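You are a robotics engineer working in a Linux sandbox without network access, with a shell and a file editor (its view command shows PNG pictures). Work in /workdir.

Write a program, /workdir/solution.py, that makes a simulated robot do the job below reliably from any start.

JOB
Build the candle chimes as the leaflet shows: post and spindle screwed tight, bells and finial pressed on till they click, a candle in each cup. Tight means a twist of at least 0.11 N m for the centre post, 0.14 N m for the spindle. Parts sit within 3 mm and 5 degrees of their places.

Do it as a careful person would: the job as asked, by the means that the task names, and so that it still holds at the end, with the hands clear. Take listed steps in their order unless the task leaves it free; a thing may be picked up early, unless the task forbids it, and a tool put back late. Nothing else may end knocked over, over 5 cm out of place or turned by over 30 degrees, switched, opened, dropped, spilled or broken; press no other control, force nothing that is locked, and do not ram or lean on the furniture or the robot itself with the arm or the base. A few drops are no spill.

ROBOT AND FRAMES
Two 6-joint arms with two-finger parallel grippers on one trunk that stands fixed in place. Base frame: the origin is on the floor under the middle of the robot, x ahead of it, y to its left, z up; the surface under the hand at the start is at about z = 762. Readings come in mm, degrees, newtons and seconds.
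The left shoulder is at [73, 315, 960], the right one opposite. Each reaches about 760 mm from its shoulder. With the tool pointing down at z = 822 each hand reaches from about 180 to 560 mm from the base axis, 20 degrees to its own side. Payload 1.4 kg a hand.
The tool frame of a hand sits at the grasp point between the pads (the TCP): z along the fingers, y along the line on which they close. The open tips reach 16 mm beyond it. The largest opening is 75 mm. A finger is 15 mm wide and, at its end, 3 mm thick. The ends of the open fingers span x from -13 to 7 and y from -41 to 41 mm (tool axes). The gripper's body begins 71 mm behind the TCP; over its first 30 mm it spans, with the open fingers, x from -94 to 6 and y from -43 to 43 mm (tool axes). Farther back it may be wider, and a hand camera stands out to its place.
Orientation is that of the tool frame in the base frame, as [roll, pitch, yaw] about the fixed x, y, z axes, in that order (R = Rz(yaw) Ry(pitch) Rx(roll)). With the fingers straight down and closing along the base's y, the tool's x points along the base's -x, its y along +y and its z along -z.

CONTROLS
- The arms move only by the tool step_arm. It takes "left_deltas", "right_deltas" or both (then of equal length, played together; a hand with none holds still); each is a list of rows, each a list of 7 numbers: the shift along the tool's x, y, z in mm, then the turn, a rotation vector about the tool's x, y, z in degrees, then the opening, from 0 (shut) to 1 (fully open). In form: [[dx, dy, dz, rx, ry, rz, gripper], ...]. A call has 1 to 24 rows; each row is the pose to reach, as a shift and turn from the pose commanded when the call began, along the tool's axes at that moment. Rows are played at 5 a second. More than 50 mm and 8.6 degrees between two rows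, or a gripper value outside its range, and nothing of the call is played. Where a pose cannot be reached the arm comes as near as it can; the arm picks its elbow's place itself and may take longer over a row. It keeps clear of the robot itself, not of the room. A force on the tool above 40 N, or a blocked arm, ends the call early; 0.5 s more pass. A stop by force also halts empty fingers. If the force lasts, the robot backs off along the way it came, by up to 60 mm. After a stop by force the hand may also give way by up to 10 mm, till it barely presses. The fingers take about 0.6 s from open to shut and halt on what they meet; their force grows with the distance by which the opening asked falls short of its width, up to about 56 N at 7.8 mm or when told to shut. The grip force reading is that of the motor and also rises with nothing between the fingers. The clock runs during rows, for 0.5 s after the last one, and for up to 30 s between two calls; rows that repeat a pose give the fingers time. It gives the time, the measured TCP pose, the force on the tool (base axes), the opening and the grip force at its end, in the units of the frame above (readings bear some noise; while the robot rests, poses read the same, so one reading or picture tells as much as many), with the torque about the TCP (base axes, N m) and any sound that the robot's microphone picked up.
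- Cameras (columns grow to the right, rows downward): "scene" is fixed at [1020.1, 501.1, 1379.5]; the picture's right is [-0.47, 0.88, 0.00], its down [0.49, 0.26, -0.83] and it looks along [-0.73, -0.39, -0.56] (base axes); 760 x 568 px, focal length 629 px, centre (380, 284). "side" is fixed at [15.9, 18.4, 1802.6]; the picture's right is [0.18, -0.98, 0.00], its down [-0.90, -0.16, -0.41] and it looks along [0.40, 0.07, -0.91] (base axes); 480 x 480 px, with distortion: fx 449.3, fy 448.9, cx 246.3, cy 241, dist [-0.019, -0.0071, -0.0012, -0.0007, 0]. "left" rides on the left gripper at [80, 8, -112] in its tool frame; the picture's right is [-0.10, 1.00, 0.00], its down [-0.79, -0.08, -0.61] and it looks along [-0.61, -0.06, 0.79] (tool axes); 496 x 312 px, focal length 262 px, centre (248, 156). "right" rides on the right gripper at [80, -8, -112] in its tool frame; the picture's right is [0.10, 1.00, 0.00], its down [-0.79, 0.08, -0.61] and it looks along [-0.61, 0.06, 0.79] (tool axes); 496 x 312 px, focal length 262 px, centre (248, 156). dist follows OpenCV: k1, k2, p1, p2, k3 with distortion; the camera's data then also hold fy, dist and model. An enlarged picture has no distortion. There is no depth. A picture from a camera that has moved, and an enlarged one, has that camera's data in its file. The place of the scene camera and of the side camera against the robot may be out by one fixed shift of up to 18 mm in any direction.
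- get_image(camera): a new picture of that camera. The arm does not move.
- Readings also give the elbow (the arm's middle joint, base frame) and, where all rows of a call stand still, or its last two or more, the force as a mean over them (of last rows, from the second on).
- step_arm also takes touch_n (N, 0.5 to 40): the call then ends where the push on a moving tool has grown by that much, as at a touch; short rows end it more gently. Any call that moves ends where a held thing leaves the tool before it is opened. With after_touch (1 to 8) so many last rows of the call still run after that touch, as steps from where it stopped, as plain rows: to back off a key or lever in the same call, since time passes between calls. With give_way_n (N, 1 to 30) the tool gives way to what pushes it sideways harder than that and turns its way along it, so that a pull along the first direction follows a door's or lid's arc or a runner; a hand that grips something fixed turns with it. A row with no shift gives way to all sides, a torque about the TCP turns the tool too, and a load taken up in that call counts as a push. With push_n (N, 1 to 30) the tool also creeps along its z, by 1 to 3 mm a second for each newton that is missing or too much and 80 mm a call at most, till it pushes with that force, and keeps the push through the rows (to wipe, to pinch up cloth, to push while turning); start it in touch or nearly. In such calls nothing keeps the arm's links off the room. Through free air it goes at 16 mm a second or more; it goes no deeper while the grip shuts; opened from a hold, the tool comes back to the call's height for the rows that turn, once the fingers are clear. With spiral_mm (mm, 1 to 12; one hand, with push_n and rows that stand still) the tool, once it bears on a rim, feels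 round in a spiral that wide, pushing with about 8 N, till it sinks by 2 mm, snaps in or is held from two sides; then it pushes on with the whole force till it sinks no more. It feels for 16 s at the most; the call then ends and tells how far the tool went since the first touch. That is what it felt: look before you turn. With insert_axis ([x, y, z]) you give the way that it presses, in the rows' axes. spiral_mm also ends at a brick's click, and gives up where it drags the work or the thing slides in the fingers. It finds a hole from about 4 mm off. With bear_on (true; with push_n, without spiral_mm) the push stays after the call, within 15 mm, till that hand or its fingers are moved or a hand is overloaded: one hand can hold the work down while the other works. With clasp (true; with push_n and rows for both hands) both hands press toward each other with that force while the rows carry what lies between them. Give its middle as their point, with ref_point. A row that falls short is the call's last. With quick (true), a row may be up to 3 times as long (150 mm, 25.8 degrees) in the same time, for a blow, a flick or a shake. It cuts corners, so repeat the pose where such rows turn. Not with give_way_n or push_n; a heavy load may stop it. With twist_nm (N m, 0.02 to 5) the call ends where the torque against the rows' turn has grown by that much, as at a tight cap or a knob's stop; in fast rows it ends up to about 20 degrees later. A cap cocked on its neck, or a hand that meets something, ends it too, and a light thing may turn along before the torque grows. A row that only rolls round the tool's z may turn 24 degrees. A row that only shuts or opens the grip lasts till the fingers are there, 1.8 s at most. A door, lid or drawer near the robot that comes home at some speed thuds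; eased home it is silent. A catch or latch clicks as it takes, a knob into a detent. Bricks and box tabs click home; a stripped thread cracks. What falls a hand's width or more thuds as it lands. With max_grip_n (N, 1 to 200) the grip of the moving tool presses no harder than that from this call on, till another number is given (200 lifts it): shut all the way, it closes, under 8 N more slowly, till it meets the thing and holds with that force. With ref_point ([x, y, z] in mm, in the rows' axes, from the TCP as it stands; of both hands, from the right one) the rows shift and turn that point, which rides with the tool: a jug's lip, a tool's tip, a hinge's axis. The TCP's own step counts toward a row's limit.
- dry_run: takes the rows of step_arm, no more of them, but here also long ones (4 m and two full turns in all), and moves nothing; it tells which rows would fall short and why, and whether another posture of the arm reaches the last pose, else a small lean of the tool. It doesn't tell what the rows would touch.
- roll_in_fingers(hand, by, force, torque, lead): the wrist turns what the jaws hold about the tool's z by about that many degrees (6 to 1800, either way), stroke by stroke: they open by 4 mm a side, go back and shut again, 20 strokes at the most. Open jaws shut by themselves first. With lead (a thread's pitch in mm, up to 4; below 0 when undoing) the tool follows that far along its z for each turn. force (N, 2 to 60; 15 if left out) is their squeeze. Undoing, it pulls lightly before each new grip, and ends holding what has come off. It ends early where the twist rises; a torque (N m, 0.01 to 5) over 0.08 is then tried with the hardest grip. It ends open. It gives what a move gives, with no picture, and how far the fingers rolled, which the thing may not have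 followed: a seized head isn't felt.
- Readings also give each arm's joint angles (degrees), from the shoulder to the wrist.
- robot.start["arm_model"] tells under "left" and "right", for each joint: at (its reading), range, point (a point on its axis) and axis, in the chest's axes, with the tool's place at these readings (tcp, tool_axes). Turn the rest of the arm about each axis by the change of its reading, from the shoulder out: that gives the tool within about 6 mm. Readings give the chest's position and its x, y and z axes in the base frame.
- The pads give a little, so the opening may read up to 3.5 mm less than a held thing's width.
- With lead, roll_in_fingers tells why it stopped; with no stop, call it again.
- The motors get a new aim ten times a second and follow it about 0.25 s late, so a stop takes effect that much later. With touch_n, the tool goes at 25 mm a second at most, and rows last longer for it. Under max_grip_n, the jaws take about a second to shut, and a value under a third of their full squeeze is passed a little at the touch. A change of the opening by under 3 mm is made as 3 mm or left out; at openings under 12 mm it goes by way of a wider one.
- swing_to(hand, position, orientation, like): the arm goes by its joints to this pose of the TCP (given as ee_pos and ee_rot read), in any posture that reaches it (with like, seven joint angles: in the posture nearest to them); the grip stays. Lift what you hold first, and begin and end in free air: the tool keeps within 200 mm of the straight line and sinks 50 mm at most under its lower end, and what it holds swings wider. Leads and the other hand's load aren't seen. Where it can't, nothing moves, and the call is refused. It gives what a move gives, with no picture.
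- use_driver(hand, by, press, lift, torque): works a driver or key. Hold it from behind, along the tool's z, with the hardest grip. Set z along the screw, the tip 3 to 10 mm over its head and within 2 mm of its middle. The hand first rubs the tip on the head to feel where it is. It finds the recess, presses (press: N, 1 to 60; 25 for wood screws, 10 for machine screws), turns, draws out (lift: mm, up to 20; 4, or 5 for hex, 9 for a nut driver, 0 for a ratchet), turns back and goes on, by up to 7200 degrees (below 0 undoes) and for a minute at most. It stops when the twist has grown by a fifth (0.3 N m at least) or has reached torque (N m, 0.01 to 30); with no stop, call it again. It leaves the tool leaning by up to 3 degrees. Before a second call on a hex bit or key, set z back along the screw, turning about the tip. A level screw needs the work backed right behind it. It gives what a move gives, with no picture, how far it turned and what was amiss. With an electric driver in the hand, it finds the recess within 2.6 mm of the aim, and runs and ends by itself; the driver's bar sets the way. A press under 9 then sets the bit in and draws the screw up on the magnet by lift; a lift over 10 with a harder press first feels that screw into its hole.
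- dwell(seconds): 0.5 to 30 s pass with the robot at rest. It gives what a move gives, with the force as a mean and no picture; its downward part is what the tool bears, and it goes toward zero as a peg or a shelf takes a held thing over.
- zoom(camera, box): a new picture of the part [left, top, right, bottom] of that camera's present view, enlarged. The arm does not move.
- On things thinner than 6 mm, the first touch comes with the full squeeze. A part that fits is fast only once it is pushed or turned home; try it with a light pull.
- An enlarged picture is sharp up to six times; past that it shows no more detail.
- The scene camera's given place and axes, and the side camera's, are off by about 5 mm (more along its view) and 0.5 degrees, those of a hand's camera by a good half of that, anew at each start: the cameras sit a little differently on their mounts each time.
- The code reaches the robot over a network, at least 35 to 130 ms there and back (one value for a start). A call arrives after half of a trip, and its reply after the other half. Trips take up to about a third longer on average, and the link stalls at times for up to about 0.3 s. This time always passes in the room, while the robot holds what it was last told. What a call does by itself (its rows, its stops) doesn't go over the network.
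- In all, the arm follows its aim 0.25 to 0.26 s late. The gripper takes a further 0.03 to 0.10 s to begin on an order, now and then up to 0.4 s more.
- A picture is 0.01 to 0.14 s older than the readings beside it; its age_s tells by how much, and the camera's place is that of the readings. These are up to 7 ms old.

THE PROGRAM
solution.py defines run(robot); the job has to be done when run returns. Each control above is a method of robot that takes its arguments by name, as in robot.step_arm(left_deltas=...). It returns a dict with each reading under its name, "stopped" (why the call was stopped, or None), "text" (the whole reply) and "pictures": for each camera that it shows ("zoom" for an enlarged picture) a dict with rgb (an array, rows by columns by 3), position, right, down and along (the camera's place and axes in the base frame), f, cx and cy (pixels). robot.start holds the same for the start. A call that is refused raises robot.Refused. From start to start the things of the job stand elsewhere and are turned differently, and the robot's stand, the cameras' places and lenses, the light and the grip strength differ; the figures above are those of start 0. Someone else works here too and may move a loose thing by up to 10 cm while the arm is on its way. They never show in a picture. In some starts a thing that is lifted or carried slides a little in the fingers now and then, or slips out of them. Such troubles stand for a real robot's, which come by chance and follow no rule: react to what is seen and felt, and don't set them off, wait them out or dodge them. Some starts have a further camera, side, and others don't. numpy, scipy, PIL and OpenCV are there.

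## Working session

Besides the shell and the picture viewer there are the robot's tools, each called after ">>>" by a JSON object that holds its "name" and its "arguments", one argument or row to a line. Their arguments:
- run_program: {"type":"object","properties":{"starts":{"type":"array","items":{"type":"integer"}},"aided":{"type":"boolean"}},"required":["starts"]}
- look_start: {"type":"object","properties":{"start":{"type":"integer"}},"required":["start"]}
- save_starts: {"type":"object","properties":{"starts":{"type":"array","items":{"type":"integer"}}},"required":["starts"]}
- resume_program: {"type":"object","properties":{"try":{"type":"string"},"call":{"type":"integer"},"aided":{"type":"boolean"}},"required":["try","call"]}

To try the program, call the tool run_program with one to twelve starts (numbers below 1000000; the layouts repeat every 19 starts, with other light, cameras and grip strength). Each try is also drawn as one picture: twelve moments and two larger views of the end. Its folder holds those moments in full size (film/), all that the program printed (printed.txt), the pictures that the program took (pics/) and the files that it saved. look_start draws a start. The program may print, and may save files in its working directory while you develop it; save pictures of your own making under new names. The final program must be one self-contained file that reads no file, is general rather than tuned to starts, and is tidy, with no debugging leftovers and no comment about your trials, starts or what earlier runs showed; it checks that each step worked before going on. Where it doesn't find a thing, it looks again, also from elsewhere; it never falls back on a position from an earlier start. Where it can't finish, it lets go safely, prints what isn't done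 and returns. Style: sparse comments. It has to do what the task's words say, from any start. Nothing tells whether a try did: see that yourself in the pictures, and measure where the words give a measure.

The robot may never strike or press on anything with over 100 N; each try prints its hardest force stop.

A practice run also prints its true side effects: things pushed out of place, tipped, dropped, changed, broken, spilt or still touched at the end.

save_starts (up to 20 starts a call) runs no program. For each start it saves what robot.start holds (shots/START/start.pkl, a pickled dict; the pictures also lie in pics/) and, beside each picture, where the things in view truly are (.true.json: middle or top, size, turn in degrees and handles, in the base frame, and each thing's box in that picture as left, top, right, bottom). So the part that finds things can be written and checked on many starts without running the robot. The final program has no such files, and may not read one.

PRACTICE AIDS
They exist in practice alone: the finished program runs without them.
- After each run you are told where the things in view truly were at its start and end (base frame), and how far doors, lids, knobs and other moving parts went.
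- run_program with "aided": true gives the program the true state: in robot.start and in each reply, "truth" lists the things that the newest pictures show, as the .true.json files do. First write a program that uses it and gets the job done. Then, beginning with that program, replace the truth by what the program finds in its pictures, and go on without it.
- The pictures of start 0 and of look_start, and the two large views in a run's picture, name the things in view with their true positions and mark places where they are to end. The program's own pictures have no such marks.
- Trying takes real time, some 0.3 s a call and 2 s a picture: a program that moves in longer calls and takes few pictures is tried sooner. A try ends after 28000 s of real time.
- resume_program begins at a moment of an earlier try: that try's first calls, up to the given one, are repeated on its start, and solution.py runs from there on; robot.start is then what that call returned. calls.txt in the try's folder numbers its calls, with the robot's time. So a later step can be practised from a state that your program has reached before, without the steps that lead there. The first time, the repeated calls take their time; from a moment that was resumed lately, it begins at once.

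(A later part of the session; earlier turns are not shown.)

```bash
cd /workdir && cat src/belief.py src/sight.py
```

```text
class Node:
    """A pose relative to its parent. Its six errors are a shift (mm) and a turn (rad) in the parent's axes."""

    def __init__(self, T, parent=None, shape=None, name=""):
        self.T, self.parent, self.shape, self.name, self.slot = T.copy(), parent, shape, name, None

    def world(self):
        return self.T if self.parent is None else self.parent.world() @ self.T

    def chain(self):
        return [self] + ([] if self.parent is None else self.parent.chain())

    def middle(self):
        return apply(self.world(), (self.shape.corners.min(0) + self.shape.corners.max(0)) / 2)

    def nudge(self, x):
        self.T = pose(self.T[:3, 3] + x[:3], rot(x[3:]) @ self.T[:3, :3])

    def twists(self):
        """How each error moves the node: velocity at the origin and turn, in base axes."""
        R = np.eye(3) if self.parent is None else self.parent.world()[:3, :3]
        return np.block([[R, skew(self.world()[:3, 3]) @ R], [0 * R, R]])


def doubt(shift, turn):
    return np.diag(np.r_[np.ones(3) * shift, np.radians(np.ones(3) * turn)] ** 2)


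def at_frame(T):
    """Turns a twist in base axes into the shift and turn of the frame T, in its own axes."""
    R = T[:3, :3].T
    return np.block([[R, -R @ skew(T[:3, 3])], [0 * R, R]])


class Belief:
    """One Gaussian over the poses of the cameras, the arms and the parts."""

    def __init__(self):
        self.nodes, self.P = [], np.zeros((0, 0))

    def add(self, node, cov):
        node.slot = slice(len(self.P), len(self.P) + 6)
        self.nodes.append(node)
        self.P = np.pad(self.P, (0, 6))
        self.P[node.slot, node.slot] = cov
        return node

    def save(self):
        return self.P.copy(), [dict(vars(n)) for n in self.nodes]

    def restore(self, saved):
        self.P = saved[0].copy()
        for node, state in zip(self.nodes, saved[1]):
            vars(node).update(state)

    def relative(self, a, b=None):
        """How all errors move a against b."""
        M = np.zeros((6, len(self.P)))
        for end, sign in ((a, 1), (b, -1)):
            for node in end.chain() if end else []:
                if node.slot is not None:
                    M[:, node.slot] += sign * node.twists()
        return M

    def spread(self, a, b, T):
        M = at_frame(T) @ self.relative(a, b)
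        return M @ self.P @ M.T

    def shift(self, x):
        for node in self.nodes:
            if x[node.slot].any():
                node.nudge(x[node.slot])

    def measure(self, M, error, sigma):
        K = self.P @ M.T @ np.linalg.inv(M @ self.P @ M.T + np.diag(np.square(sigma)))
        self.shift(K @ error)
        self.P = self.P - K @ M @ self.P
        self.P = (self.P + self.P.T) / 2

    def loosen(self, node, cov, T=None):
        """Add doubt, given at the frame T (the node's own if left out)."""
        A = np.linalg.inv(at_frame(node.world() if T is None else T) @ node.twists())
        self.P[node.slot, node.slot] += A @ cov @ A.T

    def fade(self, node, keep, cov):
        self.P[node.slot] *= keep
        self.P[:, node.slot] *= keep
        self.P[node.slot, node.slot] += (1 - keep ** 2) * cov

    def put(self, node, T, cov, parent=None):
        node.T, node.parent = T.copy(), parent
        self.fade(node, 0.0, cov)

    def hand_over(self, node, parent):
        M, T = self.relative(node, parent), node.world()
        node.T, node.parent = T if parent is None else inv(parent.world()) @ T, parent
        F = np.eye(len(self.P))
        F[node.slot] = np.linalg.solve(node.twists(), M)
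        self.P = F @ self.P @ F.T

    def tie(self, node, other, T, sigma):
        """Take it as measured that the node is at T in the other's frame, in those of T's axes that have a sigma."""
        sigma = np.array(sigma, float) * np.r_[1, 1, 1, np.radians([1, 1, 1])]
        aim = T if other is None else other.world() @ T
        off = inv(aim) @ node.world()
        rows = np.isfinite(sigma)
        error = -np.r_[off[:3, 3], rotvec(off[:3, :3])]
        frame = pose(node.world()[:3, 3], aim[:3, :3])
        self.measure((at_frame(frame) @ self.relative(node, other))[rows], error[rows], sigma[rows])
def tints(rgb):
    """How much each pixel looks like brass, like wax, and dark."""
    r, g, b = np.moveaxis(rgb.astype(np.float32), -1, 0)
    top = np.maximum(np.maximum(r, g), b)
    return np.stack([(np.minimum(r, g) - b) / (top + 25), (r - 1.25 * g + 0.25 * b) / (top + 25) * 0.6,
                     -np.log(top + 20) * 0.35], -1)


class View:
    """A picture, tied to the node of its camera (axes: right, down, along)."""

    def __init__(self, picture, camera):
        self.camera, self.rgb = camera, np.asarray(picture["rgb"])
        self.f, self.centre = float(picture["f"]), np.array([picture["cx"], picture["cy"]]) - 0.5
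        self.size = np.array(self.rgb.shape[1::-1])
        soft = cv2.GaussianBlur(self.rgb.astype(np.float32), (0, 0), 0.7)
        self.colour = np.sqrt(soft + 8) * 8
        self.tint = tints(soft)

    def pixels(self, points):
        p = apply(inv(self.camera.world()), points)
        return p[..., :2] / np.maximum(p[..., 2:], 1.0) * self.f + self.centre, p[..., 2]

    def ray(self, uv):
        d = (np.asarray(uv, float) - self.centre) / self.f
        return np.concatenate([d, np.ones_like(d[..., :1])], -1) @ self.camera.world()[:3, :3].T

    def eye(self):
        return self.camera.world()[:3, 3]

    def at_height(self, uv, z):
        d = self.ray(uv)
        return self.eye() + d * (z - self.eye()[2]) / np.minimum(d[..., 2:], -1e-6)

    def inside(self, uv, margin=0):
        return np.all((uv >= margin) & (uv <= self.size - 1 - margin), axis=-1)


def blocked(bodies, a, b, shrink=0.15):
    bits = np.zeros(len(a), int)
    for body in bodies:
        T = inv(body.world())
        bits |= body.shape.hits(apply(T, a), apply(T, b), shrink)
    return bits


class Trace:
    """The visible edge points of one body in one view, and the picture's edges across them."""

    def __init__(self, view, body, bodies, spacing=5.0, most=420):
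        self.view, self.body = view, body
        T, eye = body.world(), view.eye()
        self.scale = view.f / max(np.linalg.norm(apply(T, body.shape.corners.mean(0)) - eye), 40.0)
        rows = body.shape.edges(apply(inv(T), eye), max(spacing / self.scale, 0.8))
        uv, depth = view.pixels(apply(T, rows[:, :3]))
        rows = rows[view.inside(uv, 3) & (depth > 30)]
        rows = rows[np.linspace(0, len(rows) - 1, min(len(rows), 3 * most)).astype(int)]
        p = apply(T, rows[:, :3])
        back = (eye - p) / np.linalg.norm(eye - p, axis=1)[:, None]
        across = np.cross(back, rows[:, 3:6] @ T[:3, :3].T)
        steep = np.linalg.norm(across, axis=1)
        across /= np.maximum(steep, 1e-9)[:, None]
        outward = ((rows[:, 6:9] @ T[:3, :3].T) * across).sum(1)
        across *= np.where(outward < 0, -1, 1)[:, None]
        keep = steep > 0.15 * np.linalg.norm(rows[:, 3:6], axis=1)
        keep &= blocked(bodies, p + back * (0.8 + rows[:, 9:10]), eye - back * 24) == 0
        keep = np.flatnonzero(keep)
        keep = keep[np.linspace(0, len(keep) - 1, min(len(keep), most)).astype(int)]
        rows, p, back, across = rows[keep], p[keep], back[keep], across[keep]
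        self.local, self.stuff = rows[:, :3], rows[:, 10].astype(int)
        beside = p + across * max(0.7, 3.0 / self.scale)
        behind = blocked(bodies, beside - back * 400, beside + back * 25)
        self.outer = np.any(rows[:, 6:9] != 0, axis=1) & ((behind >> self.stuff) & 1 == 0)
        self.uv = view.pixels(p)[0]
        along = view.pixels(p + np.cross(across, back) * 0.2)[0] - self.uv
        normal = along[:, ::-1] * [1, -1] / np.maximum(np.linalg.norm(along, axis=1), 1e-9)[:, None]
        flip = (normal * (view.pixels(p + across * 0.2)[0] - self.uv)).sum(1) < 0
        self.normal = np.where(flip[:, None], -normal, normal)

    def scan(self, reach):
        """The strength of an edge of the expected kind at each offset along each normal."""
        steps = np.arange(-reach - 5, reach + 6, dtype=np.float32)
        side = self.normal[:, ::-1] * [1, -1]
        colour = tint = 0
        for s in (-1.3, 0.0, 1.3):
            at = ((self.uv + s * side)[:, None] + steps[None, :, None] * self.normal[:, None]).astype(np.float32)
            colour = colour + cv2.remap(self.view.colour, at, None, cv2.INTER_LINEAR, None, cv2.BORDER_REPLICATE) / 3
            tint = tint + cv2.remap(self.view.tint, at, None, cv2.INTER_LINEAR, None, cv2.BORDER_REPLICATE) / 3
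        jump = np.linalg.norm(colour[:, 6:-4] - colour[:, 4:-6], axis=2)
        channel = np.select([self.stuff == WAX, self.stuff == DARK], [1, 2], 0)
        tint = np.take_along_axis(tint, channel[:, None, None], 2)[..., 0]
        drop = (tint[:, 1:-9] + tint[:, 3:-7] - tint[:, 7:-3] - tint[:, 9:-1]) / 2
        tinted = self.outer & (self.stuff != STEEL) & (self.stuff != PAPER)
        kind = np.where(tinted[:, None], 0.15 + 0.85 * np.clip(drop / 0.13, -0.15, 1), 0.6)
        return jump, kind * jump / (jump + 7.0)

    def match(self, reach, count=4):
        jump, strength = self.scan(reach)
        left, mid, right = jump[:, :-2], jump[:, 1:-1], jump[:, 2:]
        peak = np.where((mid >= left) & (mid > right) & (mid > 2.2), strength[:, 1:-1], 0)
        steps = np.arange(1 - reach, reach)
        order = np.argsort(-peak * (1 - 0.5 * np.abs(steps) / reach), axis=1)[:, :count]
        fine = 0.5 * (left - right) / np.minimum(left - 2 * mid + right, -1e-6)
        self.found = steps[order] + np.take_along_axis(fine, order, 1).clip(-0.5, 0.5)
        self.strength = np.take_along_axis(peak, order, 1)

    def offsets(self):
        uv = self.view.pixels(apply(self.body.world(), self.local))[0]
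        return self.found - ((uv - self.uv) * self.normal).sum(1)[:, None]

    def pull(self, sigma):
        gap = self.offsets()
        w = self.strength * np.exp(-0.5 * (gap / sigma) ** 2)
        sharp = w * self.strength
        return (sharp * gap).sum(1) / (sharp.sum(1) + 1e-9), w.sum(1) / (w.sum(1) + 0.12) * self.strength.max(1)

    def rates(self):
        """How the offsets change with a twist of the body."""
        p = apply(self.body.world(), self.local)
        C = self.view.camera.world()
        c = apply(inv(C), p)
        g = np.c_[self.normal, -(self.normal * c[:, :2]).sum(1) / c[:, 2]] * (self.view.f / c[:, 2:])
        rate = g @ C[:3, :3].T
        return np.c_[rate, np.cross(p, rate)]

    def agreement(self):
        """For each point, how well the picture bears it out (0 to 1)."""
        tolerance = max(1.1, 0.35 * self.scale)
        best = np.where(self.outer & (self.stuff != STEEL) & (self.stuff != PAPER), 0.55, 0.25)
        return (np.exp(-0.5 * (self.offsets() / tolerance) ** 2) * np.minimum(self.strength / best[:, None], 1)).max(1)

    def support(self):
        w = np.where(self.outer, 1.0, 0.35)
        return float(self.agreement() @ w / w.sum())

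    def evidence(self, sigma_mm):
        """Normal equations for the body's twist, allowing for blurred edges and a model that is slightly off."""
        sigma = max(1.0, sigma_mm * self.scale)
        offset, w = self.pull(sigma)
        w = w * min(1.0, 60 / len(w)) / (0.5 * sigma + 0.4) ** 2
        J = np.c_[self.rates(), self.outer]
        H, g = J.T @ (J * w[:, None]), J.T @ (w * offset)
        size = np.ptp(self.local, axis=0).max() + 5
        A = np.linalg.inv(at_frame(pose(apply(self.body.world(), self.local.mean(0)))))
        slack = np.zeros((7, 7))
        slack[:6, :6], slack[6, 6] = A @ doubt(0.15, 18 / size) @ A.T, 0.3 + (0.15 * self.scale) ** 2
        K = np.linalg.inv(np.eye(7) + H @ slack)
        return (K @ H)[:6, :6], (K @ g)[:6]


def slide(belief, trace, cov):
    """Search for the shift in the picture that lays the edges best, and take it as a rough measurement."""
    view, body = trace.view, trace.body
    reach = int(np.clip(3.2 * np.sqrt(np.linalg.eigvalsh(cov)[1]), 6, 150))
    stride = max(1, reach // 24)
    grid = np.arange(-(reach // stride), reach // stride + 1) * stride
    shifts = np.stack(np.meshgrid(grid, grid), -1).reshape(-1, 2)
    span = int(reach * 1.42) + 1
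    strength = maximum_filter1d(trace.scan(span)[1], 2 * max(stride, int(0.5 * trace.scale)) + 1, axis=1)
    w = np.where(trace.outer, 1.0, 0.35)
    score = strength[np.arange(len(w))[None], np.round(shifts @ trace.normal.T).astype(int) + span] @ w / w.sum()
    score -= 0.008 * ((shifts @ np.linalg.inv(cov + np.eye(2) * 4)) * shifts).sum(1)
    belief.measure(pixel_rates(belief, view, body, trace.local.mean(0)), shifts[score.argmax()],
                   np.full(2, stride + 0.8 * trace.scale))


def pixel_rates(belief, view, body, local):
    p, C = apply(body.world(), local), view.camera.world()
    x, y, z = apply(inv(C), p)
    rate = np.array([[1, 0, -x / z], [0, 1, -y / z]]) * view.f / z @ C[:3, :3].T
    return np.c_[rate, np.cross(p, rate)] @ belief.relative(body, view.camera)


def register(belief, view, body, bodies):
    """Fit a body to a picture and update the belief. Gives the last trace, or None if too little is in view."""
    trace = Trace(view, body, bodies, most=220)
    if len(trace.uv) < 14:
        return None
    M = pixel_rates(belief, view, body, trace.local.mean(0))
    cov = M @ belief.P @ M.T
    if np.trace(cov) > (1.2 * trace.scale) ** 2:
        slide(belief, trace, cov)
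    J = trace.rates() @ belief.relative(body, view.camera)
    reach = np.sqrt(np.percentile(((J @ belief.P) * J).sum(1), 90)) / trace.scale
    x = np.zeros(len(belief.P))
    for sigma in [s for s in (6.0, 3.5, 2.0, 1.2) if s < 1.5 * reach] + [0.7, 0.4, 0.25]:
        trace = Trace(view, body, bodies)
        if len(trace.uv) < 10:
            return None
        trace.match(int(np.clip(2.8 * sigma * trace.scale, 5, 70)))
        M = belief.relative(body, view.camera)
        PM = belief.P @ M.T
        for _ in range(3):
            H, g = trace.evidence(sigma)
            gain = PM @ np.linalg.inv(np.eye(6) + H @ M @ PM)
            step = gain @ (g + H @ M @ x) - x
            belief.shift(step)
            x += step
    belief.P = belief.P - gain @ H @ PM.T
    belief.P = (belief.P + belief.P.T) / 2
    trace.surprise = float(np.sqrt(max(0.0, M @ x @ np.linalg.solve(M @ PM + np.eye(6) * 1e-12, M @ x))))
    return trace
```

```bash
cd /workdir && cat src/arm.py src/cell.py
```

```text
class Linkage:
    """Six joints: a yaw, three parallel pitches, and a wrist yaw whose axis meets that of the roll."""

    def __init__(self, model):
        real = [0, 1, 3, 4, 5, 6]
        self.at, self.limits = np.radians(np.array(model["at"])[real]), np.radians(np.array(model["range"])[real])
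        self.origin = np.array(model["point"][0], float)
        self.points = np.array(model["point"])[real] - self.origin
        self.axes = np.array([unit(a) for a in np.array(model["axis"])[real]])
        self.home = pose(np.array(model["tcp"]) - self.origin,
                         Rotation.from_matrix(np.array(model["tool_axes"]).T).as_matrix())
        self.wrist = self.points[5] + self.axes[5] * ((self.points[4] - self.points[5]) @ self.axes[5])

    def frames(self, q):
        """How each link has moved from its place in the model."""
        T, out = np.eye(4), []
        for point, axis, turn in zip(self.points, self.axes, q - self.at):
            R = rot(axis * turn)
            T = T @ pose(point - R @ point, R)
            out.append(T)
        return out

    def hinges(self, frames):
        return (np.array([F[:3, :3] @ a for F, a in zip(frames, self.axes)]),
                np.array([apply(F, p) for F, p in zip(frames, self.points)]))

    def forward(self, q):
        return self.frames(q)[-1] @ self.home

    def inverse(self, T):
        q = self.closed_form(T)
        return None if q is None else self.closed_form(shifted(T, T[:3, 3] - self.forward(q)[:3, 3]))

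    def closed_form(self, T):
        p, a = self.points, self.axes
        D = T @ inv(self.home)
        yaw = angle_about(a[0], p[1], apply(D, self.wrist))
        D = pose(R=rot(-a[0] * yaw)) @ D
        roll_axis = D[:3, :3] @ a[5]
        wrist_axis = unit(np.cross(a[1], roll_axis)) * np.sign(np.cross(a[1], a[5]) @ a[4])
        pitch = angle_about(a[1], a[4], wrist_axis)
        aim = apply(D, self.wrist) + rot(a[1] * pitch) @ (p[3] - self.wrist) - p[1]
        upper, fore = p[2] - p[1], p[3] - p[2]
        cos = (aim @ aim - upper @ upper - fore @ fore) / (2 * np.linalg.norm(upper) * np.linalg.norm(fore))
        if abs(cos) > 1:
            return None
        bent = angle_about(a[1], upper, fore)
        elbow = np.sign(bent) * np.arccos(cos) - bent
        shoulder = angle_about(a[1], upper + rot(a[1] * elbow) @ fore, aim)
        swing = angle_about(wrist_axis, rot(a[1] * pitch) @ a[5], roll_axis)
        rest = (rot(a[1] * pitch) @ rot(a[4] * swing)).T @ D[:3, :3]
        turns = np.array([yaw, shoulder, elbow, pitch - shoulder - elbow, swing, angle_about(a[5], a[4], rest @ a[4])])
        return wrap(self.at + turns, 2 * np.pi)

    def slack(self, q):
        """Degrees left to the nearest joint limit, or to a stretched elbow or wrist."""
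        limits = np.degrees(self.limits)
        low = np.maximum(limits[:, 0], [-150, -80, 14, -90, 22, -120])
        high = np.minimum(limits[:, 1], [150, 120, 168, 90, 158, 120])
        return float(np.minimum(np.degrees(q) - low, high - np.degrees(q)).min())


class Joints(Node):
    """The tool's pose by the joint readings; its six errors are those of the joints."""

    def __init__(self, linkage, parent):
        super().__init__(np.eye(4), parent)
        self.linkage, self.offsets, self.q = linkage, np.zeros(6), linkage.at
        self.nudge(np.zeros(6))

    def nudge(self, x):
        self.offsets = self.offsets + x
        self.links = self.linkage.frames(self.q + self.offsets)
        self.T = self.links[-1] @ self.linkage.home

    def twists(self):
        axes, points = self.linkage.hinges([self.parent.world() @ F for F in self.links])
        return np.vstack([np.cross(points, axes).T, axes.T])


def picture_pose(picture):
    axes = np.c_[picture["right"], picture["down"], picture["along"]]
    return pose(picture["position"], Rotation.from_matrix(axes).as_matrix())


class Arm:
    STROKE = 75.0
    PLAY = doubt(1.3, 0.45)
    STIFFNESS = np.array([80, 80, 80, 10, 10, 10]) * 1000.0
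    MOST_LAG = np.radians(9.5)
    FRICTION = np.radians([0.1, 0.3, 0.35, 0.45, 0.2, 0.15])

    def __init__(self, side, start, belief):
        self.name, self.belief, self.grip = side, belief, 1.0
        self.held, self.held_at, self.refused = None, None, []
        self.sign = 1 if side == "left" else -1
        self.linkage = Linkage(start["arm_model"][side])
        self.mount = pose(self.linkage.origin + start["chest position"])
        self.shoulder = belief.add(Node(self.mount), doubt(2.5, 0.7))
        self.joints = belief.add(Joints(self.linkage, self.shoulder), np.diag(np.radians([2, 2, 2.5, 3, 3, 3]) ** 2))
        self.hand = belief.add(Node(np.eye(4), self.joints, make_palm(8 * self.sign), side + " hand"), self.PLAY)
        self.fingers = [Node(np.eye(4), self.hand, make_finger(s), "finger") for s in (1, -1)]
        self.jaw_points = np.vstack([f.shape.cloud + [0, s * self.STROKE / 2, 0] for f, s in zip(self.fingers, (1, -1))])
        p, a = self.linkage.points, self.linkage.axes
        motor = p[4] + unit(p[4] - self.linkage.wrist) * 25
        self.links = {k: Node(np.eye(4), self.shoulder, make_link(start, end, a[1], width), "link")
                      for k, start, end, width in ((1, p[1], p[2], 42), (2, p[2], p[3], 46), (3, self.linkage.wrist, motor, 38))}
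        self.read(start)
        self.aimed, self.lead = self.q, np.zeros(6)
        belief.fade(self.hand, 0.0, self.PLAY)
        self.camera = belief.add(Node(inv(self.reading) @ picture_pose(start["pictures"][side]), self.hand, name=side),
                                 doubt(2.7, 0.35))

    def read(self, reply):
        name = self.name
        self.reading = pose(reply[name + "_ee_pos"], Rotation.from_euler("xyz", reply[name + "_ee_rot"], degrees=True).as_matrix())
        self.opening, self.force = reply[name + "_opening"], np.array(reply[name + "_contact_force"], float)
        self.torque, self.squeeze = np.array(reply[name + "_wrist_torque"], float), reply[name + "_gripper_force"]
        q = self.linkage.inverse(inv(self.mount) @ self.reading)
        if q is None:
            q = np.radians(np.delete(reply[name + "_joint angles"], 2))
        travel = np.degrees(np.abs(q - self.joints.q))
        self.joints.q = q
        self.joints.nudge(np.zeros(6))
        if travel.max() > 0.15:
            keep = float(np.exp(-0.02 - travel.sum() / 150))
            self.hand.T = blend(np.eye(4), self.hand.T, keep)
            self.belief.fade(self.hand, keep, self.PLAY)
            self.belief.P[self.joints.slot, self.joints.slot] += np.diag(np.radians(0.25) ** 2 * travel / 60)
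        for finger, s in zip(self.fingers, (1, -1)):
            finger.T = pose([0, s * self.opening / 2, 0])
        for k, link in self.links.items():
            link.T = self.joints.links[k]

    @property
    def q(self):
        return self.joints.q

    def bodies(self):
        return [self.hand, *self.fingers, *self.links.values()]

    def tool(self, q=None):
        """Where the tool truly is, or would be at the readings q."""
        if q is None:
            return self.hand.world()
        return self.shoulder.T @ self.linkage.forward(q + self.joints.offsets) @ self.hand.T

    def solve(self, T, slack=0.0):
        q = self.linkage.inverse(inv(self.shoulder.T) @ T @ inv(self.hand.T))
        if q is None or self.linkage.slack(q - self.joints.offsets) < slack:
            return None
        return q - self.joints.offsets

    def frames(self, q):
        return [self.shoulder.T @ F for F in self.linkage.frames(q + self.joints.offsets)]

    def bend(self, q, point):
        """How far the soft joints must be aimed past q for each newton that they push straight down at this point."""
        axes, points = self.linkage.hinges(self.frames(q))
        return np.cross(axes, points - point)[:, 2] / self.STIFFNESS

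    def most_push(self, q, point):
        return float(self.MOST_LAG / np.abs(self.bend(q, point)).max())

    def own_room(self, q):
        """The robot keeps its hand, counted as wide open, a good way off its stand and its upper arm."""
        frames = [self.mount @ F for F in self.linkage.frames(q)]
        T = frames[-1] @ self.linkage.home
        jaws, (shoulder, elbow) = apply(T, self.jaw_points), apply(frames[1], self.linkage.points[1:3])
        hand = apply(T, [(88, 8 * self.sign, -123), (-45, 0, -80), (-45, 0, -170), (0, 0, -10)])
        along = np.clip((hand - shoulder) @ (elbow - shoulder) / np.sum((elbow - shoulder) ** 2), 0, 1)
        rooms = np.linalg.norm(hand - shoulder - np.outer(along, elbow - shoulder), axis=1) - [62, 115, 120, 78]
        core = STAND - [(0, 0, 18), (17, 0, 0)]
        return min(*rooms, np.linalg.norm(jaws - np.clip(jaws, *core), axis=1).min() - 10,
                   np.linalg.norm(hand[0] - np.clip(hand[0], *core)) - 32)

    def clearance(self, q, opening, cloud, load=None, floor=0.0):
        """The least distance from the arm, and from a load (a shape and its pose in the hand), to the cloud or table."""
        frames = self.frames(q)
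        T = frames[-1] @ self.linkage.home @ self.hand.T
        solids = [(finger.shape, T @ pose([0, s * opening / 2, 0])) for finger, s in zip(self.fingers, (1, -1))]
        solids += [(self.hand.shape, T), (self.links[3].shape, frames[3]), (self.links[2].shape, frames[2])]
        if load:
            solids.append((load[0], T @ load[1]))
        rooms = [min(shape.distance(apply(inv(F), cloud)), apply(F, shape.corners)[:, 2].min() - TABLE - floor)
                 for shape, F in solids]
        return min(self.own_room(q), *rooms)
class Trouble(Exception):
    pass


class Slipped(Trouble):
    pass


class Cell:
    """The robot, what is believed about the table, and moving and looking among it."""

    def __init__(self, robot):
        self.robot, self.belief, self.shapes = robot, Belief(), make_shapes()
        self.random = np.random.default_rng(0)
        self.arms = [Arm(side, robot.start, self.belief) for side in ("left", "right")]
        self.cameras = {arm.name: arm.camera for arm in self.arms}
        self.frames = {}
        for name, picture in robot.start["pictures"].items():
            if name not in self.cameras:
                self.cameras[name] = self.belief.add(Node(picture_pose(picture), name=name), doubt(10, 0.6))
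            self.frames[name] = View(picture, self.cameras[name])
        self.fixed = [name for name in self.cameras if name not in ("left", "right")]
        self.stand = Node(np.eye(4), None, Shape(20).box(*STAND, DARK, False)
                          .box((-40, -40, 858), (40, 40, 1500), DARK, False), "stand")
        self.things, self.sounds, self.floor = [], [], 0.0

    def other(self, arm):
        return self.arms[1 - self.arms.index(arm)]

    def bodies(self):
        return self.things + [self.stand] + [body for arm in self.arms for body in arm.bodies()]

    def cloud(self, arm, without=(), alone=False):
        bodies = self.things + [self.stand] + ([] if alone else self.other(arm).bodies())
        return np.vstack([apply(b.world(), b.shape.cloud) for b in bodies if b is not arm.held and b not in without])

    def call(self, name, **arguments):
        try:
            reply = getattr(self.robot, name)(**{k: v for k, v in arguments.items() if v is not None})
        except self.robot.Refused as refusal:
            raise Trouble(f"{name} was refused: {refusal}")
        if "heard" in reply:
            self.sounds.append(str(reply["heard"]))
        if "left_ee_pos" in reply:
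            for arm in self.arms:
                arm.read(reply)
        return reply

    def rows(self, arm, aims):
        here = inv(arm.linkage.forward(arm.aimed))
        steps = [here @ arm.linkage.forward(q) for q in aims]
        return [[*map(float, T[:3, 3]), *map(float, np.degrees(rotvec(T[:3, :3]))), arm.grip] for T in steps]

    def command(self, arm, aims, **options):
        """Aim the motors at these joint angles, a row each. Gives why the arm stopped short, or None."""
        path = [arm.aimed]
        for q in aims:
            count = int(max(np.divide(gap(arm.linkage.forward(path[-1]), arm.linkage.forward(q)), (46, 8.2))) * 1.01) + 1
            path += list(np.linspace(path[-1], q, count + 1)[1:])
        path = path[1:]
        while path:
            rows = list(itertools.takewhile(lambda row: np.linalg.norm(row[3:6]) < 170, self.rows(arm, path[:24])))
            reply = self.call("step_arm", **{arm.name + "_deltas": rows}, **options)
            arm.aimed, path = path[len(rows) - 1], path[len(rows):]
            stop = reply["stopped"] or ("out of reach" if "out of reach" in reply["text"] else None)
            if stop:
                if "now the measured one" not in stop:
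                    self.anchor(arm, reply)
                arm.aimed, arm.lead = arm.q, np.zeros(6)
            if arm.held and (abs(arm.opening - arm.held_at) > 2.5 or "left the tool" in (stop or "")):
                raise Slipped(f"the {arm.held.name} has slipped")
            if stop:
                return stop
        return None

    def anchor(self, arm, reply):
        """Make the commanded pose the measured one."""
        position, orientation, like = ([float(v) for v in reply[arm.name + key]] for key in ("_ee_pos", "_ee_rot", "_joint angles"))
        with contextlib.suppress(Trouble):
            self.call("swing_to", hand=arm.name, position=position, orientation=orientation, like=like)

    def allowed(self, arm, q):
        """Whether the robot would take this posture, which it doesn't too near its own body."""
        rows = self.rows(arm, np.linspace(arm.aimed, q, 7)[1:])
        short = re.search(r"fall short: ([^(]*)\(([^;]*)", self.call("dry_run", **{arm.name + "_deltas": rows})["text"])
        return not short or str(len(rows)) not in short.group(1) or "at its end" in short.group(2)

    def play(self, arm, path, rest=1, push=None, **options):
        """Go through these joint readings, aiming past them by what friction holds back and by a push (newtons, point)."""
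        far = np.clip(np.abs(np.degrees(path[-1] - arm.q)) / 3, 0, 1)
        lead = (1 - far) * arm.lead + far * arm.FRICTION * np.sign(path[-1] - ([arm.q] + path)[-min(len(path), 5) - 1])
        old = arm.aimed - arm.q
        leads = [lead + (push[0] * arm.bend(q, push[1]) if push else 0) for q in path]
        aims = [q + old + (leads[k] - old) * min(1, (k + 1) / min(len(path), 3)) for k, q in enumerate(path)]
        stop = self.command(arm, aims + aims[-1:] * rest, **options)
        if not stop and not push:
            arm.lead = np.clip((lead + arm.aimed - arm.q) / 2, -0.016, 0.016)
        return stop

    def straight(self, arm, A, B, step=30.0, turn=7.0, slack=0.0):
        """Joint readings along a straight line of the tool, or None if it leaves the arm's reach."""
        distance, angle = gap(A, B)
        count = int(max(distance / step, angle / turn)) + 1
        path = [arm.solve(blend(A, B, (k + 1) / count), slack) for k in range(count)]
        return None if any(q is None for q in path) else path

    def line(self, arm, T, step=30.0, turn=7.0, **options):
        path = self.straight(arm, arm.tool(), T, step, turn, slack=-4.0)
        if path is None:
            raise Trouble("out of reach")
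        return self.play(arm, path, **options)

    def settle(self, arm, T, within=0.8, tries=4):
        for _ in range(tries):
            distance, angle = gap(arm.tool(), T)
            if distance < within and angle < 0.7 * within:
                break
            if self.line(arm, T, step=8, touch_n=18 if distance > 6 else None):
                break

    def jaws(self, arm, width, rest=1, **options):
        arm.grip = float(np.clip(width / Arm.STROKE, 0, 1))
        self.command(arm, [arm.aimed] * rest, **options)

    def load(self, arm):
        if arm.held is None:
            return None
        low, high = arm.held.shape.corners.min(0), arm.held.shape.corners.max(0)
        return Shape(99).box(low, high, DARK, False), arm.held.T

    def between(self, arm, a, b, step):
        """Readings from a to b, so close that no part of the hand goes much farther than step between them."""
        distance = np.abs(b - a) @ [420, 420, 380, 240, 170, 110]
        count = int(0.75 * distance / step) + 1
        return [a + (b - a) * (k + 1) / count for k in range(count)]

    def route(self, arm, goal, margin):
        """Corners of a way in joint space that keeps the margin, or what its ends allow of it."""
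        cloud, load, start = self.cloud(arm), self.load(arm), arm.q
        ends = [(arm.tool(q), arm.clearance(q, arm.opening, cloud, load, self.floor)) for q in (start, goal)]

        def free(q):
            T = arm.tool(q)
            need = min(margin, *(room - 1.5 + 0.12 * max(0.0, sum(gap(T, end)) - 15) for end, room in ends))
            return arm.clearance(q, arm.opening, cloud, load, self.floor) >= need

        def clear(a, b):
            path = self.between(arm, a, b, 14)
            return all(free(path[k]) for k in self.random.permutation(len(path)))

        if clear(start, goal):
            return [start, goal]
        trees = [[(start, None)], [(goal, None)]]
        spread = np.radians([18, 18, 22, 30, 12, 25])
        for attempt in range(700):
            grown, far = trees[attempt % 2], trees[1 - attempt % 2]
            seed = grown[self.random.integers(len(grown))][0]
            if attempt < 12 or self.random.random() < 0.3:
                q = arm.solve(shifted(arm.tool(seed), self.random.normal([-10, 0, 55], [25, 25, 30])), 4)
            else:
                q = seed + (far[0][0] - seed) * self.random.random() * 0.6 + self.random.normal(0, spread) * self.random.random()
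            if q is None or arm.linkage.slack(q) < 4 or not free(q):
                continue
            near = min(grown, key=lambda n: np.abs(n[0] - q).sum())
            if not clear(near[0], q):
                continue
            grown.append((q, near))
            for link in sorted(far, key=lambda n: np.abs(n[0] - q).sum())[:2]:
                if clear(q, link[0]):
                    corners = (ancestors(grown[-1])[::-1] + ancestors(link))[::1 if grown is trees[0] else -1]
                    k = 0
                    while k < len(corners) - 2:
                        if clear(corners[k], corners[k + 2]):
                            del corners[k + 1]
                        else:
                            k += 1
                    return corners
        return None

    def travel(self, arm, T, margin=24.0):
        goal = arm.solve(T, -4)
        if goal is None:
            raise Trouble("out of reach")
        corners = self.route(arm, goal, margin) or self.route(arm, goal, margin / 2)
        if corners is None:
            raise Trouble("no free way")
        path = []
        for a, b in zip(corners[:-1], corners[1:]):
            fine = self.between(arm, a, b, 3)
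            poses, last = [arm.linkage.forward(q) for q in fine], arm.linkage.forward(a)
            for k, q in enumerate(fine):
                ease = min(1.0, 0.45 + min(k, len(fine) - k) / 35)
                if k == len(fine) - 1 or max(np.divide(gap(last, poses[k + 1]), (42, 7.8))) > ease:
                    path.append(q)
                    last = poses[k]
        if self.play(arm, path):
            raise Trouble("the arm was stopped on its way")

    def rise(self, arm, height):
        """Go straight up by this much, or as far of it as the arm reaches."""
        for part in (1, 0.75, 0.5, 0.25):
            path = self.straight(arm, arm.tool(), shifted(arm.tool(), UP * height * part), 10, slack=-4.0)
            if path:
                return self.play(arm, path)
        return "out of reach"

    def over(self, arm, T, height):
        """The pose raised by this height, and leaning away from the shoulder if the arm needs that to reach it."""
        above = shifted(T, UP * height)
        axis = unit(np.cross(T[:3, 3] - arm.mount[:3, 3], UP))
        leaning = [turned_about(above, above[:3, 3], axis * np.radians(lean)) for lean in range(0, 30, 4)]
        return next((P for P in leaning if arm.solve(P, 3) is not None), above)

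    def back_off(self, arm):
        """Go up till the hand is clear of everything."""
        for _ in range(4):
            if arm.clearance(arm.q, arm.opening, self.cloud(arm), self.load(arm)) > 28:
                break
            self.line(arm, self.over(arm, arm.tool(), 28), step=10)

    def park(self, arm):
        T = pose([250, 470 * arm.sign, 985], tool_rot(40 * arm.sign, 10))
        if gap(arm.tool(), T)[0] > 60:
            self.travel(arm, T)

    def shoot(self, camera, bodies=None, margin=8.0):
        """A picture, enlarged to these bodies with a margin in mm; None if they are out of view."""
        frame = self.frames[camera]
        if bodies is None:
            return View(self.call("get_image", camera=camera)["pictures"][camera], frame.camera)
        uv, depth = frame.pixels(np.vstack([apply(b.world(), b.shape.corners) for b in bodies]))
        if depth.min() < 20 or frame.inside(uv).mean() < 0.2:
            return None
        M = pixel_rates(self.belief, frame, bodies[0], bodies[0].shape.corners.mean(0))
        pad = margin * frame.f / depth.mean() + 2.5 * np.sqrt(np.diag(M @ self.belief.P @ M.T))
        low, high = np.maximum(uv.min(0) - pad, 0), np.minimum(uv.max(0) + pad, frame.size)
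        half = frame.size * np.clip(((high - low) / frame.size).max(), 1 / 6, 1) / 2
        middle = np.clip((low + high) / 2, half, frame.size - half)
        box = [*map(float, middle - half), *map(float, middle + half)]
        return View(self.call("zoom", camera=camera, box=box)["pictures"]["zoom"], frame.camera)

    def seen_share(self, camera, body):
        """The share of the body's surface that nothing else hides from the camera."""
        frame = self.frames[camera]
        points = apply(body.world(), body.shape.cloud[::len(body.shape.cloud) // 60 + 1])
        uv, depth = frame.pixels(points)
        back = (frame.eye() - points) / np.linalg.norm(frame.eye() - points, axis=1)[:, None]
        hidden = blocked([b for b in self.bodies() if b is not body], points + back, frame.eye() - back * 24)
        return float(np.mean(frame.inside(uv, 4) & (depth > 30) & (hidden == 0)))

    def match(self, view, body, least=0.45):
        """Fit a body to a picture, and keep the result only if the picture bears it out. Gives its support."""
        saved = self.belief.save()
        trace = register(self.belief, view, body, self.bodies())
        if trace is None or trace.support() < least or trace.surprise > 6.5:
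            self.belief.restore(saved)
            return None if trace is None else 0.0
        return trace.support()

    def follow(self, view, body):
        """Match a body, allowing that it may have slid in the fingers or on the table."""
        before, hand = self.belief.save(), next((arm for arm in self.arms if arm.held is body), None)
        firm = self.match(view, body, 0.33 if hand else 0.45)
        if firm is None or firm > 0.72:
            return firm
        after = self.belief.save()
        self.belief.restore(before)
        if hand:
            self.belief.loosen(body, doubt([4, 0.2, 4], [1, 8, 2]), hand.tool() @ pose(PAD))
        else:
            root = body.chain()[-1]
            centred = np.hypot(*(body.middle() - root.middle())[:2]) < 10
            self.belief.loosen(root, doubt([7, 7, 0], 0))
            self.belief.loosen(body if centred else root, doubt(0, [0, 0, 6]), pose(root.middle()))
        slid = self.match(view, body, max(0.5, firm + 0.1))
        if not slid:
            self.belief.restore(after)
        return slid or firm

    def look(self, camera, bodies, also=()):
        """Measure the bodies, and others that happen to be in the picture. Gives the support of each."""
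        view = self.shoot(camera, bodies)
        if view is None:
            return [None] * len(bodies)
        for arm in self.arms:
            if arm.name == camera:
                for finger in arm.fingers:
                    self.match(view, finger, 0.6)
        others = [body for body in also if body not in bodies and body.name not in ("leaflet", "rack")]
        asked, others = (sorted(group, key=lambda body: -len(body.shape.cloud)) for group in (bodies, others))
        before, fits = self.belief.save(), []
        # What is fitted first may settle on a wrong edge and so spoil the rest.
        for order in (asked + others, others + asked):
            self.belief.restore(before)
            support = {body: self.follow(view, body) if body in asked else self.match(view, body, 0.55) for body in order}
            fits.append((sum(filter(None, support.values())), support, self.belief.save()))
            if not others or 0.0 not in support.values():
                break
        _, support, state = max(fits, key=lambda fit: fit[0])
        self.belief.restore(state)
        return [support[body] for body in bodies]

    def second_look(self, bodies):
        """Measure the bodies with the fixed camera that sees them best."""
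        shares = {camera: min(self.seen_share(camera, body) for body in bodies) for camera in self.fixed}
        camera = max(shares, key=shares.get)
        return self.look(camera, bodies) if shares[camera] > 0.2 else [None] * len(bodies)

    def watch(self, arm, bodies, also=()):
        """The better support of each body from two cameras; None for one that neither has in view."""
        pairs = zip(self.look(arm.name, bodies, also), self.second_look(bodies))
        return [max((s for s in pair if s is not None), default=None) for pair in pairs]


def ancestors(node):
    return [node[0]] + (ancestors(node[1]) if node[1] else [])
```

```bash
cd /workdir && cat src/find.py
```

```text
Rest = collections.namedtuple("Rest", "tilt period step toward", defaults=[0])
UPRIGHT = Rest(0, 360, 360)
RESTS = dict(base=[UPRIGHT], rack=[Rest(0, 180, 7.5)], wheel=[Rest(0, 40, 10), Rest(44, 360, 10, 180)],
             post=[UPRIGHT, Rest(91, 360, 8)], arm=[Rest(0, 180, 7.5), Rest(90, 360, 7.5, 90)],
             spindle=[Rest(90, 360, 10), UPRIGHT], finial=[Rest(95, 360, 15), UPRIGHT],
             bell=[UPRIGHT, Rest(110, 360, 24)], candle=[Rest(90, 360, 8), UPRIGHT])
CORES = dict(base=9, rack=26, wheel=60, post=83, arm=6, spindle=8, finial=15, bell=12, candle=50)
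SPINS = dict(base=range(0, 90, 15), post=(0, 15, 30), wheel=(0, 40, 80))
SLOTS = (-67.5, -22.5, 22.5, 67.5)
TALLEST = 145.0
NORMALS = [level(22.5 * k)[:2] for k in range(16)]


class Missing(Trouble):
    pass


def within_reach(points):
    return (points[..., 0] > 150) & (points[..., 0] < 760) & (np.abs(points[..., 1]) < 620)


class Chart:
    """A picture made ready for a search: its edges by kind and direction, and where the robot hides the table."""

    def __init__(self, view, screens, arm):
        self.live, self.view, self.arm, self.q = view, copy.copy(view), arm, arm and arm.q
        self.refresh()
        self.grid = np.stack(np.meshgrid(*(np.arange(n, dtype=np.float32) for n in view.size)), -1)
        coarse = self.grid[2::4, 2::4]
        rays = view.ray(coarse.reshape(-1, 2))
        hidden = blocked(screens, view.eye() + rays * 24, view.eye() + rays * 1500, -3) > 0
        self.hidden = cv2.resize(hidden.reshape(coarse.shape[:2]).astype(np.uint8), view.size, interpolation=cv2.INTER_NEAREST) > 0
        jumps = np.array([np.linalg.norm(self.step(view.colour, n), axis=2) for n in NORMALS])
        strongest = jumps.max(0) + 1e-3
        self.plain = [np.uint8(255 * jump / (jump + 7) * (jump / strongest) ** 3) for jump in jumps]
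        self.edges, self.widened = {}, {}

    def refresh(self):
        """Place the camera where it stood for this picture, by all that has been learnt since."""
        T = self.live.camera.T
        self.view.camera = Node(self.arm.tool(self.q) @ T if self.arm else T)

    def step(self, image, n):
        inner, outer = (cv2.remap(image, self.grid + np.float32(s * n), None, cv2.INTER_LINEAR, None, cv2.BORDER_REPLICATE)
                        for s in (-1, 1))
        return inner - outer

    def widen(self, kind, radius):
        """The edges around brass, wax or anything, by direction, made thicker by this many pixels."""
        if kind not in self.edges:
            shares = (0.8 if kind == 2 else 0.1 + 0.9 * np.clip(self.step(self.view.tint[..., kind], 2.5 * n) / 0.13, 0, 1)
                      for n in NORMALS)
            self.edges[kind] = [np.uint8(plain * share) for plain, share in zip(self.plain, shares)]
        if (kind, radius) not in self.widened:
            self.widened = dict(list(self.widened.items())[-2:])
            self.widened[kind, radius] = np.array([cv2.dilate(e, np.ones((2 * radius + 1,) * 2)) for e in self.edges[kind]])
        return self.widened[kind, radius]

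    def score(self, points, across, stuff, shifts, tolerance):
        """How well an outline lies on the picture's edges at each shift; what is out of view counts little."""
        view = self.view
        uv, depth = view.pixels(points + shifts[:, None])
        normal = view.pixels(points + across + shifts.mean(0))[0] - view.pixels(points + shifts.mean(0))[0]
        direction = np.round(np.arctan2(normal[:, 1], normal[:, 0]) * 8 / np.pi).astype(int) % 16
        radius = int(np.clip(round(tolerance * view.f / max(np.median(depth), 100)), 1, 7))
        u, v = np.moveaxis(np.clip(np.round(uv), 0, view.size - 1).astype(int), -1, 0)
        kinds = np.select([(stuff == BRASS) | (stuff == WOOD), stuff == WAX], [0, 1], 2)
        strength = np.zeros(u.shape)
        for kind in np.unique(kinds):
            k = kinds == kind
            strength[:, k] = self.widen(kind, radius)[direction[k], v[:, k], u[:, k]] / 255
        return np.where(view.inside(uv, 3) & (depth > 30) & ~self.hidden[v, u], strength, 0.2).mean(1)

    def spots(self, name, known):
        """Pixels of this part's colour that no known thing accounts for."""
        tint = self.view.tint
        if name == "bell":
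            dark = np.uint8(np.clip((tint[..., 2] + 2.1) * 200, 0, 255))
            mask = (dark > cv2.medianBlur(dark, 41) + 12.0) & (tint[..., 0] < 0.16) & (tint[..., 1] < 0.2)
        else:
            mask = tint[..., 1] > 0.2 if name == "candle" else tint[..., 0] > 0.16
        stride = 3 if name in ("base", "rack") else 2
        mask = (cv2.dilate(mask.astype(np.uint8), np.ones((5, 5), np.uint8)) > 0) & ~self.hidden
        uv = self.grid[::stride, ::stride][mask[::stride, ::stride]]
        ground = self.view.at_height(uv, TABLE + 5)
        uv, ground = (a[np.linalg.norm(ground - self.view.eye(), axis=1) < 2000] for a in (uv, ground))
        return uv[blocked(known, np.broadcast_to(self.view.eye(), ground.shape), ground, -2) == 0]

    def guesses(self, family, known, rests):
        """Scores and poses, best first, in which the first body, with those that it carries, may lie on the table."""
        body, found = family[0], []
        uv, core = self.spots(body.name, known), UP * CORES[body.name]
        for rest in rests:
            R = rot(level(rest.toward + 90) * np.radians(rest.tilt))
            height = TABLE - ((body.shape.corners - core) @ R.T)[:, 2].min()
            places = self.view.at_height(uv, height)
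            places = places[within_reach(places)]
            tiles = np.unique(np.round(places[:, :2] / 130), axis=0, return_inverse=True)[1].ravel()
            for tile, yaw in itertools.product(np.unique(tiles), np.arange(0, rest.period, rest.step)):
                here = places[tiles == tile]
                body.T = pose(here.mean(0), yaw_rot(yaw) @ R) @ pose(-core)
                scores = self.score(*outline(family, self.view.eye()), here - here.mean(0), 1.5 + np.ptp(body.shape.corners) / 90)
                found.append((float(scores.max()), shifted(body.T, here[scores.argmax()] - here.mean(0))))
        return sorted(found, key=lambda guess: -guess[0])


def outline(family, eye):
    """Points on the outer outline of these bodies, the outward direction there, and their stuff."""
    parts = []
    for body in family:
        T = body.world()
        rows = body.shape.edges(apply(inv(T), eye), np.ptp(body.shape.corners) / 22)
        parts.append(np.c_[apply(T, rows[:, :3]), rows[:, 3:6] @ T[:3, :3].T, rows[:, 6:9] @ T[:3, :3].T, rows[:, 10]])
    rows = np.vstack(parts)
    rows = rows[np.any(rows[:, 6:9] != 0, axis=1)]
    p = rows[:, :3]
    back = (eye - p) / np.linalg.norm(eye - p, axis=1)[:, None]
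    across = np.cross(back, rows[:, 3:6])
    across *= (np.sign((across * rows[:, 6:9]).sum(1)) / np.maximum(np.linalg.norm(across, axis=1), 1e-9))[:, None]
    keep = np.flatnonzero(blocked(family, p + 1.5 * across - 300 * back, p + 1.5 * across + 300 * back) == 0)
    keep = keep[np.linspace(0, len(keep) - 1, min(len(keep), 110)).astype(int)]
    return p[keep], across[keep], rows[keep, 9].astype(int)


def leaflet_pose(charts):
    """The pose at which the rim of the leaflet's card lies best on the edges of all these pictures."""
    corners = np.array([(-210, -96, 0), (210, -96, 0), (210, 54, 265), (-210, 54, 265)], float)
    sides = list(zip(corners, np.roll(corners, -1, axis=0)))
    rim = np.vstack([np.linspace(a, b, 20)[1:-1] for a, b in sides])
    across = np.repeat([unit((a + b) / 2 - corners.mean(0)) for a, b in sides], 18, axis=0)
    best = (0.0, np.array([700.0, 0.0, TABLE]), -90.0)
    for step, counts, turns in ((12, (20, 32), np.arange(-40, 41, 4)), (4, (4, 4), np.arange(-4, 5))):
        _, middle, heading_so_far = best
        shifts = np.array(list(itertools.product(*(range(-n, n + 1) for n in counts), [0]))) * step
        options = []
        for yaw in heading_so_far + turns:
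            R = yaw_rot(yaw)
            scores = np.mean([chart.score(rim @ R.T + middle, across @ R.T, np.full(len(rim), PAPER), shifts, 0.4 * step + 2)
                              for chart in charts], axis=0)
            options.append((float(scores.max()), middle + shifts[scores.argmax()], yaw))
        best = max(options, key=lambda option: option[0])
    return pose(best[1], yaw_rot(best[2]))


class Finder(Cell):
    """Finds the parts on the table."""

    def __init__(self, robot):
        super().__init__(robot)
        names = ["base", "leaflet", "rack", "wheel", "post", "arm", "spindle", "finial"] + ["bell"] * 2 + ["candle"] * 4
        self.parts = [self.belief.add(Node(np.eye(4), None, self.shapes[name], name), doubt(1, 1)) for name in names]
        self.base, self.leaflet, self.rack = self.parts[:3]
        self.span = None
        for candle, x in zip(self.named("candle"), SLOTS):
            self.belief.put(candle, pose([x, 0, 6]), doubt([0.8, 0.8, 0.4], [1, 1, 1]), self.rack)

    def named(self, name):
        return [part for part in self.parts if part.name == name]

    def family(self, part):
        return [part] + [other for other in self.parts if part in other.chain()[1:]]

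    def missing(self):
        return [part for part in self.parts if part not in self.things and part.parent is None and part is not self.leaflet]

    def forget(self, part):
        self.things = [thing for thing in self.things if part not in thing.chain()]

    def chart(self, camera):
        arm = next((arm for arm in self.arms if arm.name == camera), None)
        return Chart(self.shoot(camera), [body for body in self.bodies() if body not in self.things], arm)

    def suppose(self, part, T, view):
        """Put the part where a picture suggests, sure of its place in that picture alone."""
        self.belief.put(part, T, doubt([30, 30, 0.5], [2, 2, 7]) if tilt(T) > 20 else doubt([30, 30, 0.15], [0.15, 0.15, 6]))
        core = UP * CORES[part.name]
        scale = view.f / np.linalg.norm(apply(T, core) - view.eye())
        self.belief.measure(pixel_rates(self.belief, view, part, core), np.zeros(2), np.full(2, 2 * scale + 1))

    def stands_apart(self, view, part):
        """Whether most of what lies around the part in the picture is bare table."""
        points, across, _ = outline([part], view.eye())
        uv = view.pixels(points + 5 * across)[0]
        rays = view.ray(uv)
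        others = [body for body in self.bodies() if body is not part]
        free = view.inside(uv) & (blocked(others, view.eye() + 24 * rays, view.at_height(uv, TABLE + 1), -2) == 0)
        tint = view.tint[uv[free, 1].astype(int), uv[free, 0].astype(int)]
        return np.all(tint < [0.05, 0.2, -1.45], axis=1).sum() > 0.6 * max(free.sum(), len(uv) / 2)

    def fit_family(self, view, part):
        supports = [self.match(view, body, 0.35) for body in self.family(part)]
        if part is self.rack and len(supports) > 1:
            return min(support or 0.0 for support in supports[1:])
        if part.name in ("spindle", "finial", "bell", "candle") and not self.stands_apart(view, part):
            return 0.0
        return supports[0] or 0.0

    def confirm(self, chart, part, poses, least):
        """Try these poses on an enlarged picture and keep the best, if the picture bears it out."""
        before, camera, share = self.belief.save(), chart.live.camera.name, 0.45 if self.things else 0.8
        self.things += self.family(part)
        self.suppose(part, poses[0], chart.live)
        view = self.shoot(camera, self.family(part)) if self.seen_share(camera, part) > share else None
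        best = (least, None)
        for T in poses if view else []:
            self.belief.restore(before)
            self.suppose(part, T, chart.live)
            support = self.fit_family(view, part)
            if support > best[0]:
                best = (support, self.belief.save())
        self.belief.restore(best[1] or before)
        if best[1] is None:
            self.forget(part)
        return best[1] is not None

    def detect(self, chart, part, least, fallen=False):
        chart.refresh()
        guesses = chart.guesses(self.family(part), self.things, RESTS[part.name][:None if fallen else 1])
        core = UP * CORES[part.name]
        for _ in range(3):
            if not guesses or guesses[0][0] < least - 0.18:
                return False
            top, first = guesses[0]
            near = [np.linalg.norm(apply(T, core) - apply(first, core)) < 30 for _, T in guesses]
            poses = []
            for score, T in itertools.compress(guesses, near):
                if score > 0.75 * top and len(poses) < 3 and all(gap(T, other)[1] > 35 for other in poses):
                    poses.append(T)
            poses = [P for T in poses for P in spun(T, SPINS.get(part.name, [0]) if tilt(T) < 20 else [0])]
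            if self.confirm(chart, part, poses, least):
                return True
            guesses = [guess for guess, close in zip(guesses, near) if not close]
        return False

    def azimuth(self, arm, point):
        return heading(point - arm.mount[:3, 3])

    def visit(self, arm, point, yaw, pitch):
        """Point the hand's camera at this point from a safe height, as near to that yaw and pitch as can be."""
        cloud, load = self.cloud(arm, alone=True), self.load(arm)
        for share, more, distance in itertools.product((1, 0.5), (0, 15, 30), (310, 360, 420)):
            R = tool_rot(self.azimuth(arm, point) + yaw * share, pitch + more)
            T = pose(point - R @ (arm.camera.T[:3, 3] + distance * unit([-0.36, 0, 1])), R)
            q = arm.solve(T, 5)
            if q is not None and arm.clearance(q, arm.opening, cloud, load, self.floor) > 35:
                with contextlib.suppress(Trouble):
                    self.park(self.other(arm))
                    self.travel(arm, T, 30)
                    return True
        return False

    def scan(self, camera, least, fallen):
        chart = self.chart(camera)
        for thing in self.things:
            if thing.name in ("base", "wheel", "post", "arm"):
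                self.match(chart.live, thing, 0.6)
        for part in self.missing():
            self.detect(chart, part, least, fallen)

    def search(self, near, fallen):
        """Look for what is missing, with the fixed cameras and then from place to place with those on the hands."""
        spots = [np.array([x, y, TABLE]) for x in (250, 410, 560) for y in (-300, -110, 90, 290, 480)]
        spots.sort(key=lambda spot: np.linalg.norm(spot - near) + 400 * ((spot[1] > 0) != (near[1] > 0)) * (not fallen))
        for least, yaw in ((0.68, 0), (0.58, 45)):
            for place in self.fixed + spots:
                if not self.missing():
                    return
                if isinstance(place, str):
                    self.scan(place, least, fallen)
                    continue
                arm = self.arms[int(place[1] < 0)]
                if self.visit(arm, place, yaw * arm.sign, 0):
                    self.scan(arm.name, least, fallen)
            for arm in self.arms:
                self.park(arm)
        if self.missing():
            raise Missing("it can't find the " + " or the ".join(part.name for part in self.missing()))

    def sweep(self, turn):
        """Find everything, and learn how the arms and cameras truly stand against it."""
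        charts, self.floor = [], TALLEST

        def take(camera):
            charts.append(self.chart(camera))
            if self.base not in self.things:
                self.detect(charts[-1], self.base, 0.7)
            elif self.seen_share(camera, self.base) > 0.8:
                self.match(charts[-1].live, self.base, 0.6)

        def place_leaflet():
            for chart in charts:
                chart.refresh()
            self.leaflet.T = leaflet_pose(charts)

        for arm in self.arms:
            self.park(arm)
        for camera in self.fixed[::-1]:
            take(camera)
        for arm in self.arms:
            for x, y, z, pitch in ((230, 130, 990, -4), (250, 90, 1000, 20), (285, 90, 990, 48)):
                self.travel(arm, pose([x, y * arm.sign, z], tool_rot((turn - 15) * arm.sign, pitch)))
                take(arm.name)
            self.park(arm)
        place_leaflet()
        self.things.append(self.leaflet)
        for arm in self.arms:
            if self.base in self.things and self.visit(arm, self.base.middle(), turn, 10):
                take(arm.name)
        for arm in self.arms:
            self.park(arm)
        self.search(np.array([400, 200, TABLE]), turn != 0)
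        self.floor, supports = 0.0, []
        for arm in self.arms:
            for yaw, pitch in ((0, 25), (-55, 5), (55, 5)):
                if self.visit(arm, self.base.middle(), yaw, pitch):
                    supports += self.look(arm.name, [self.base], self.things)
        if sum(support is not None and support > 0.6 for support in supports) <= len(supports) / 2:
            raise Missing("its cameras disagree about the base")
        place_leaflet()
        across = [thing.middle()[1] for thing in self.things]
        self.span = (min(across), max(across))

    def survey(self):
        """Sweep the table, and if that doesn't add up, begin anew with other views."""
        fresh = self.belief.save()
        for turn in (0, 18):
            with contextlib.suppress(Trouble):
                return self.sweep(turn)
            self.belief.restore(fresh)
            self.things = []
            self.call("dwell", seconds=0.5)
        return self.sweep(-18)
```

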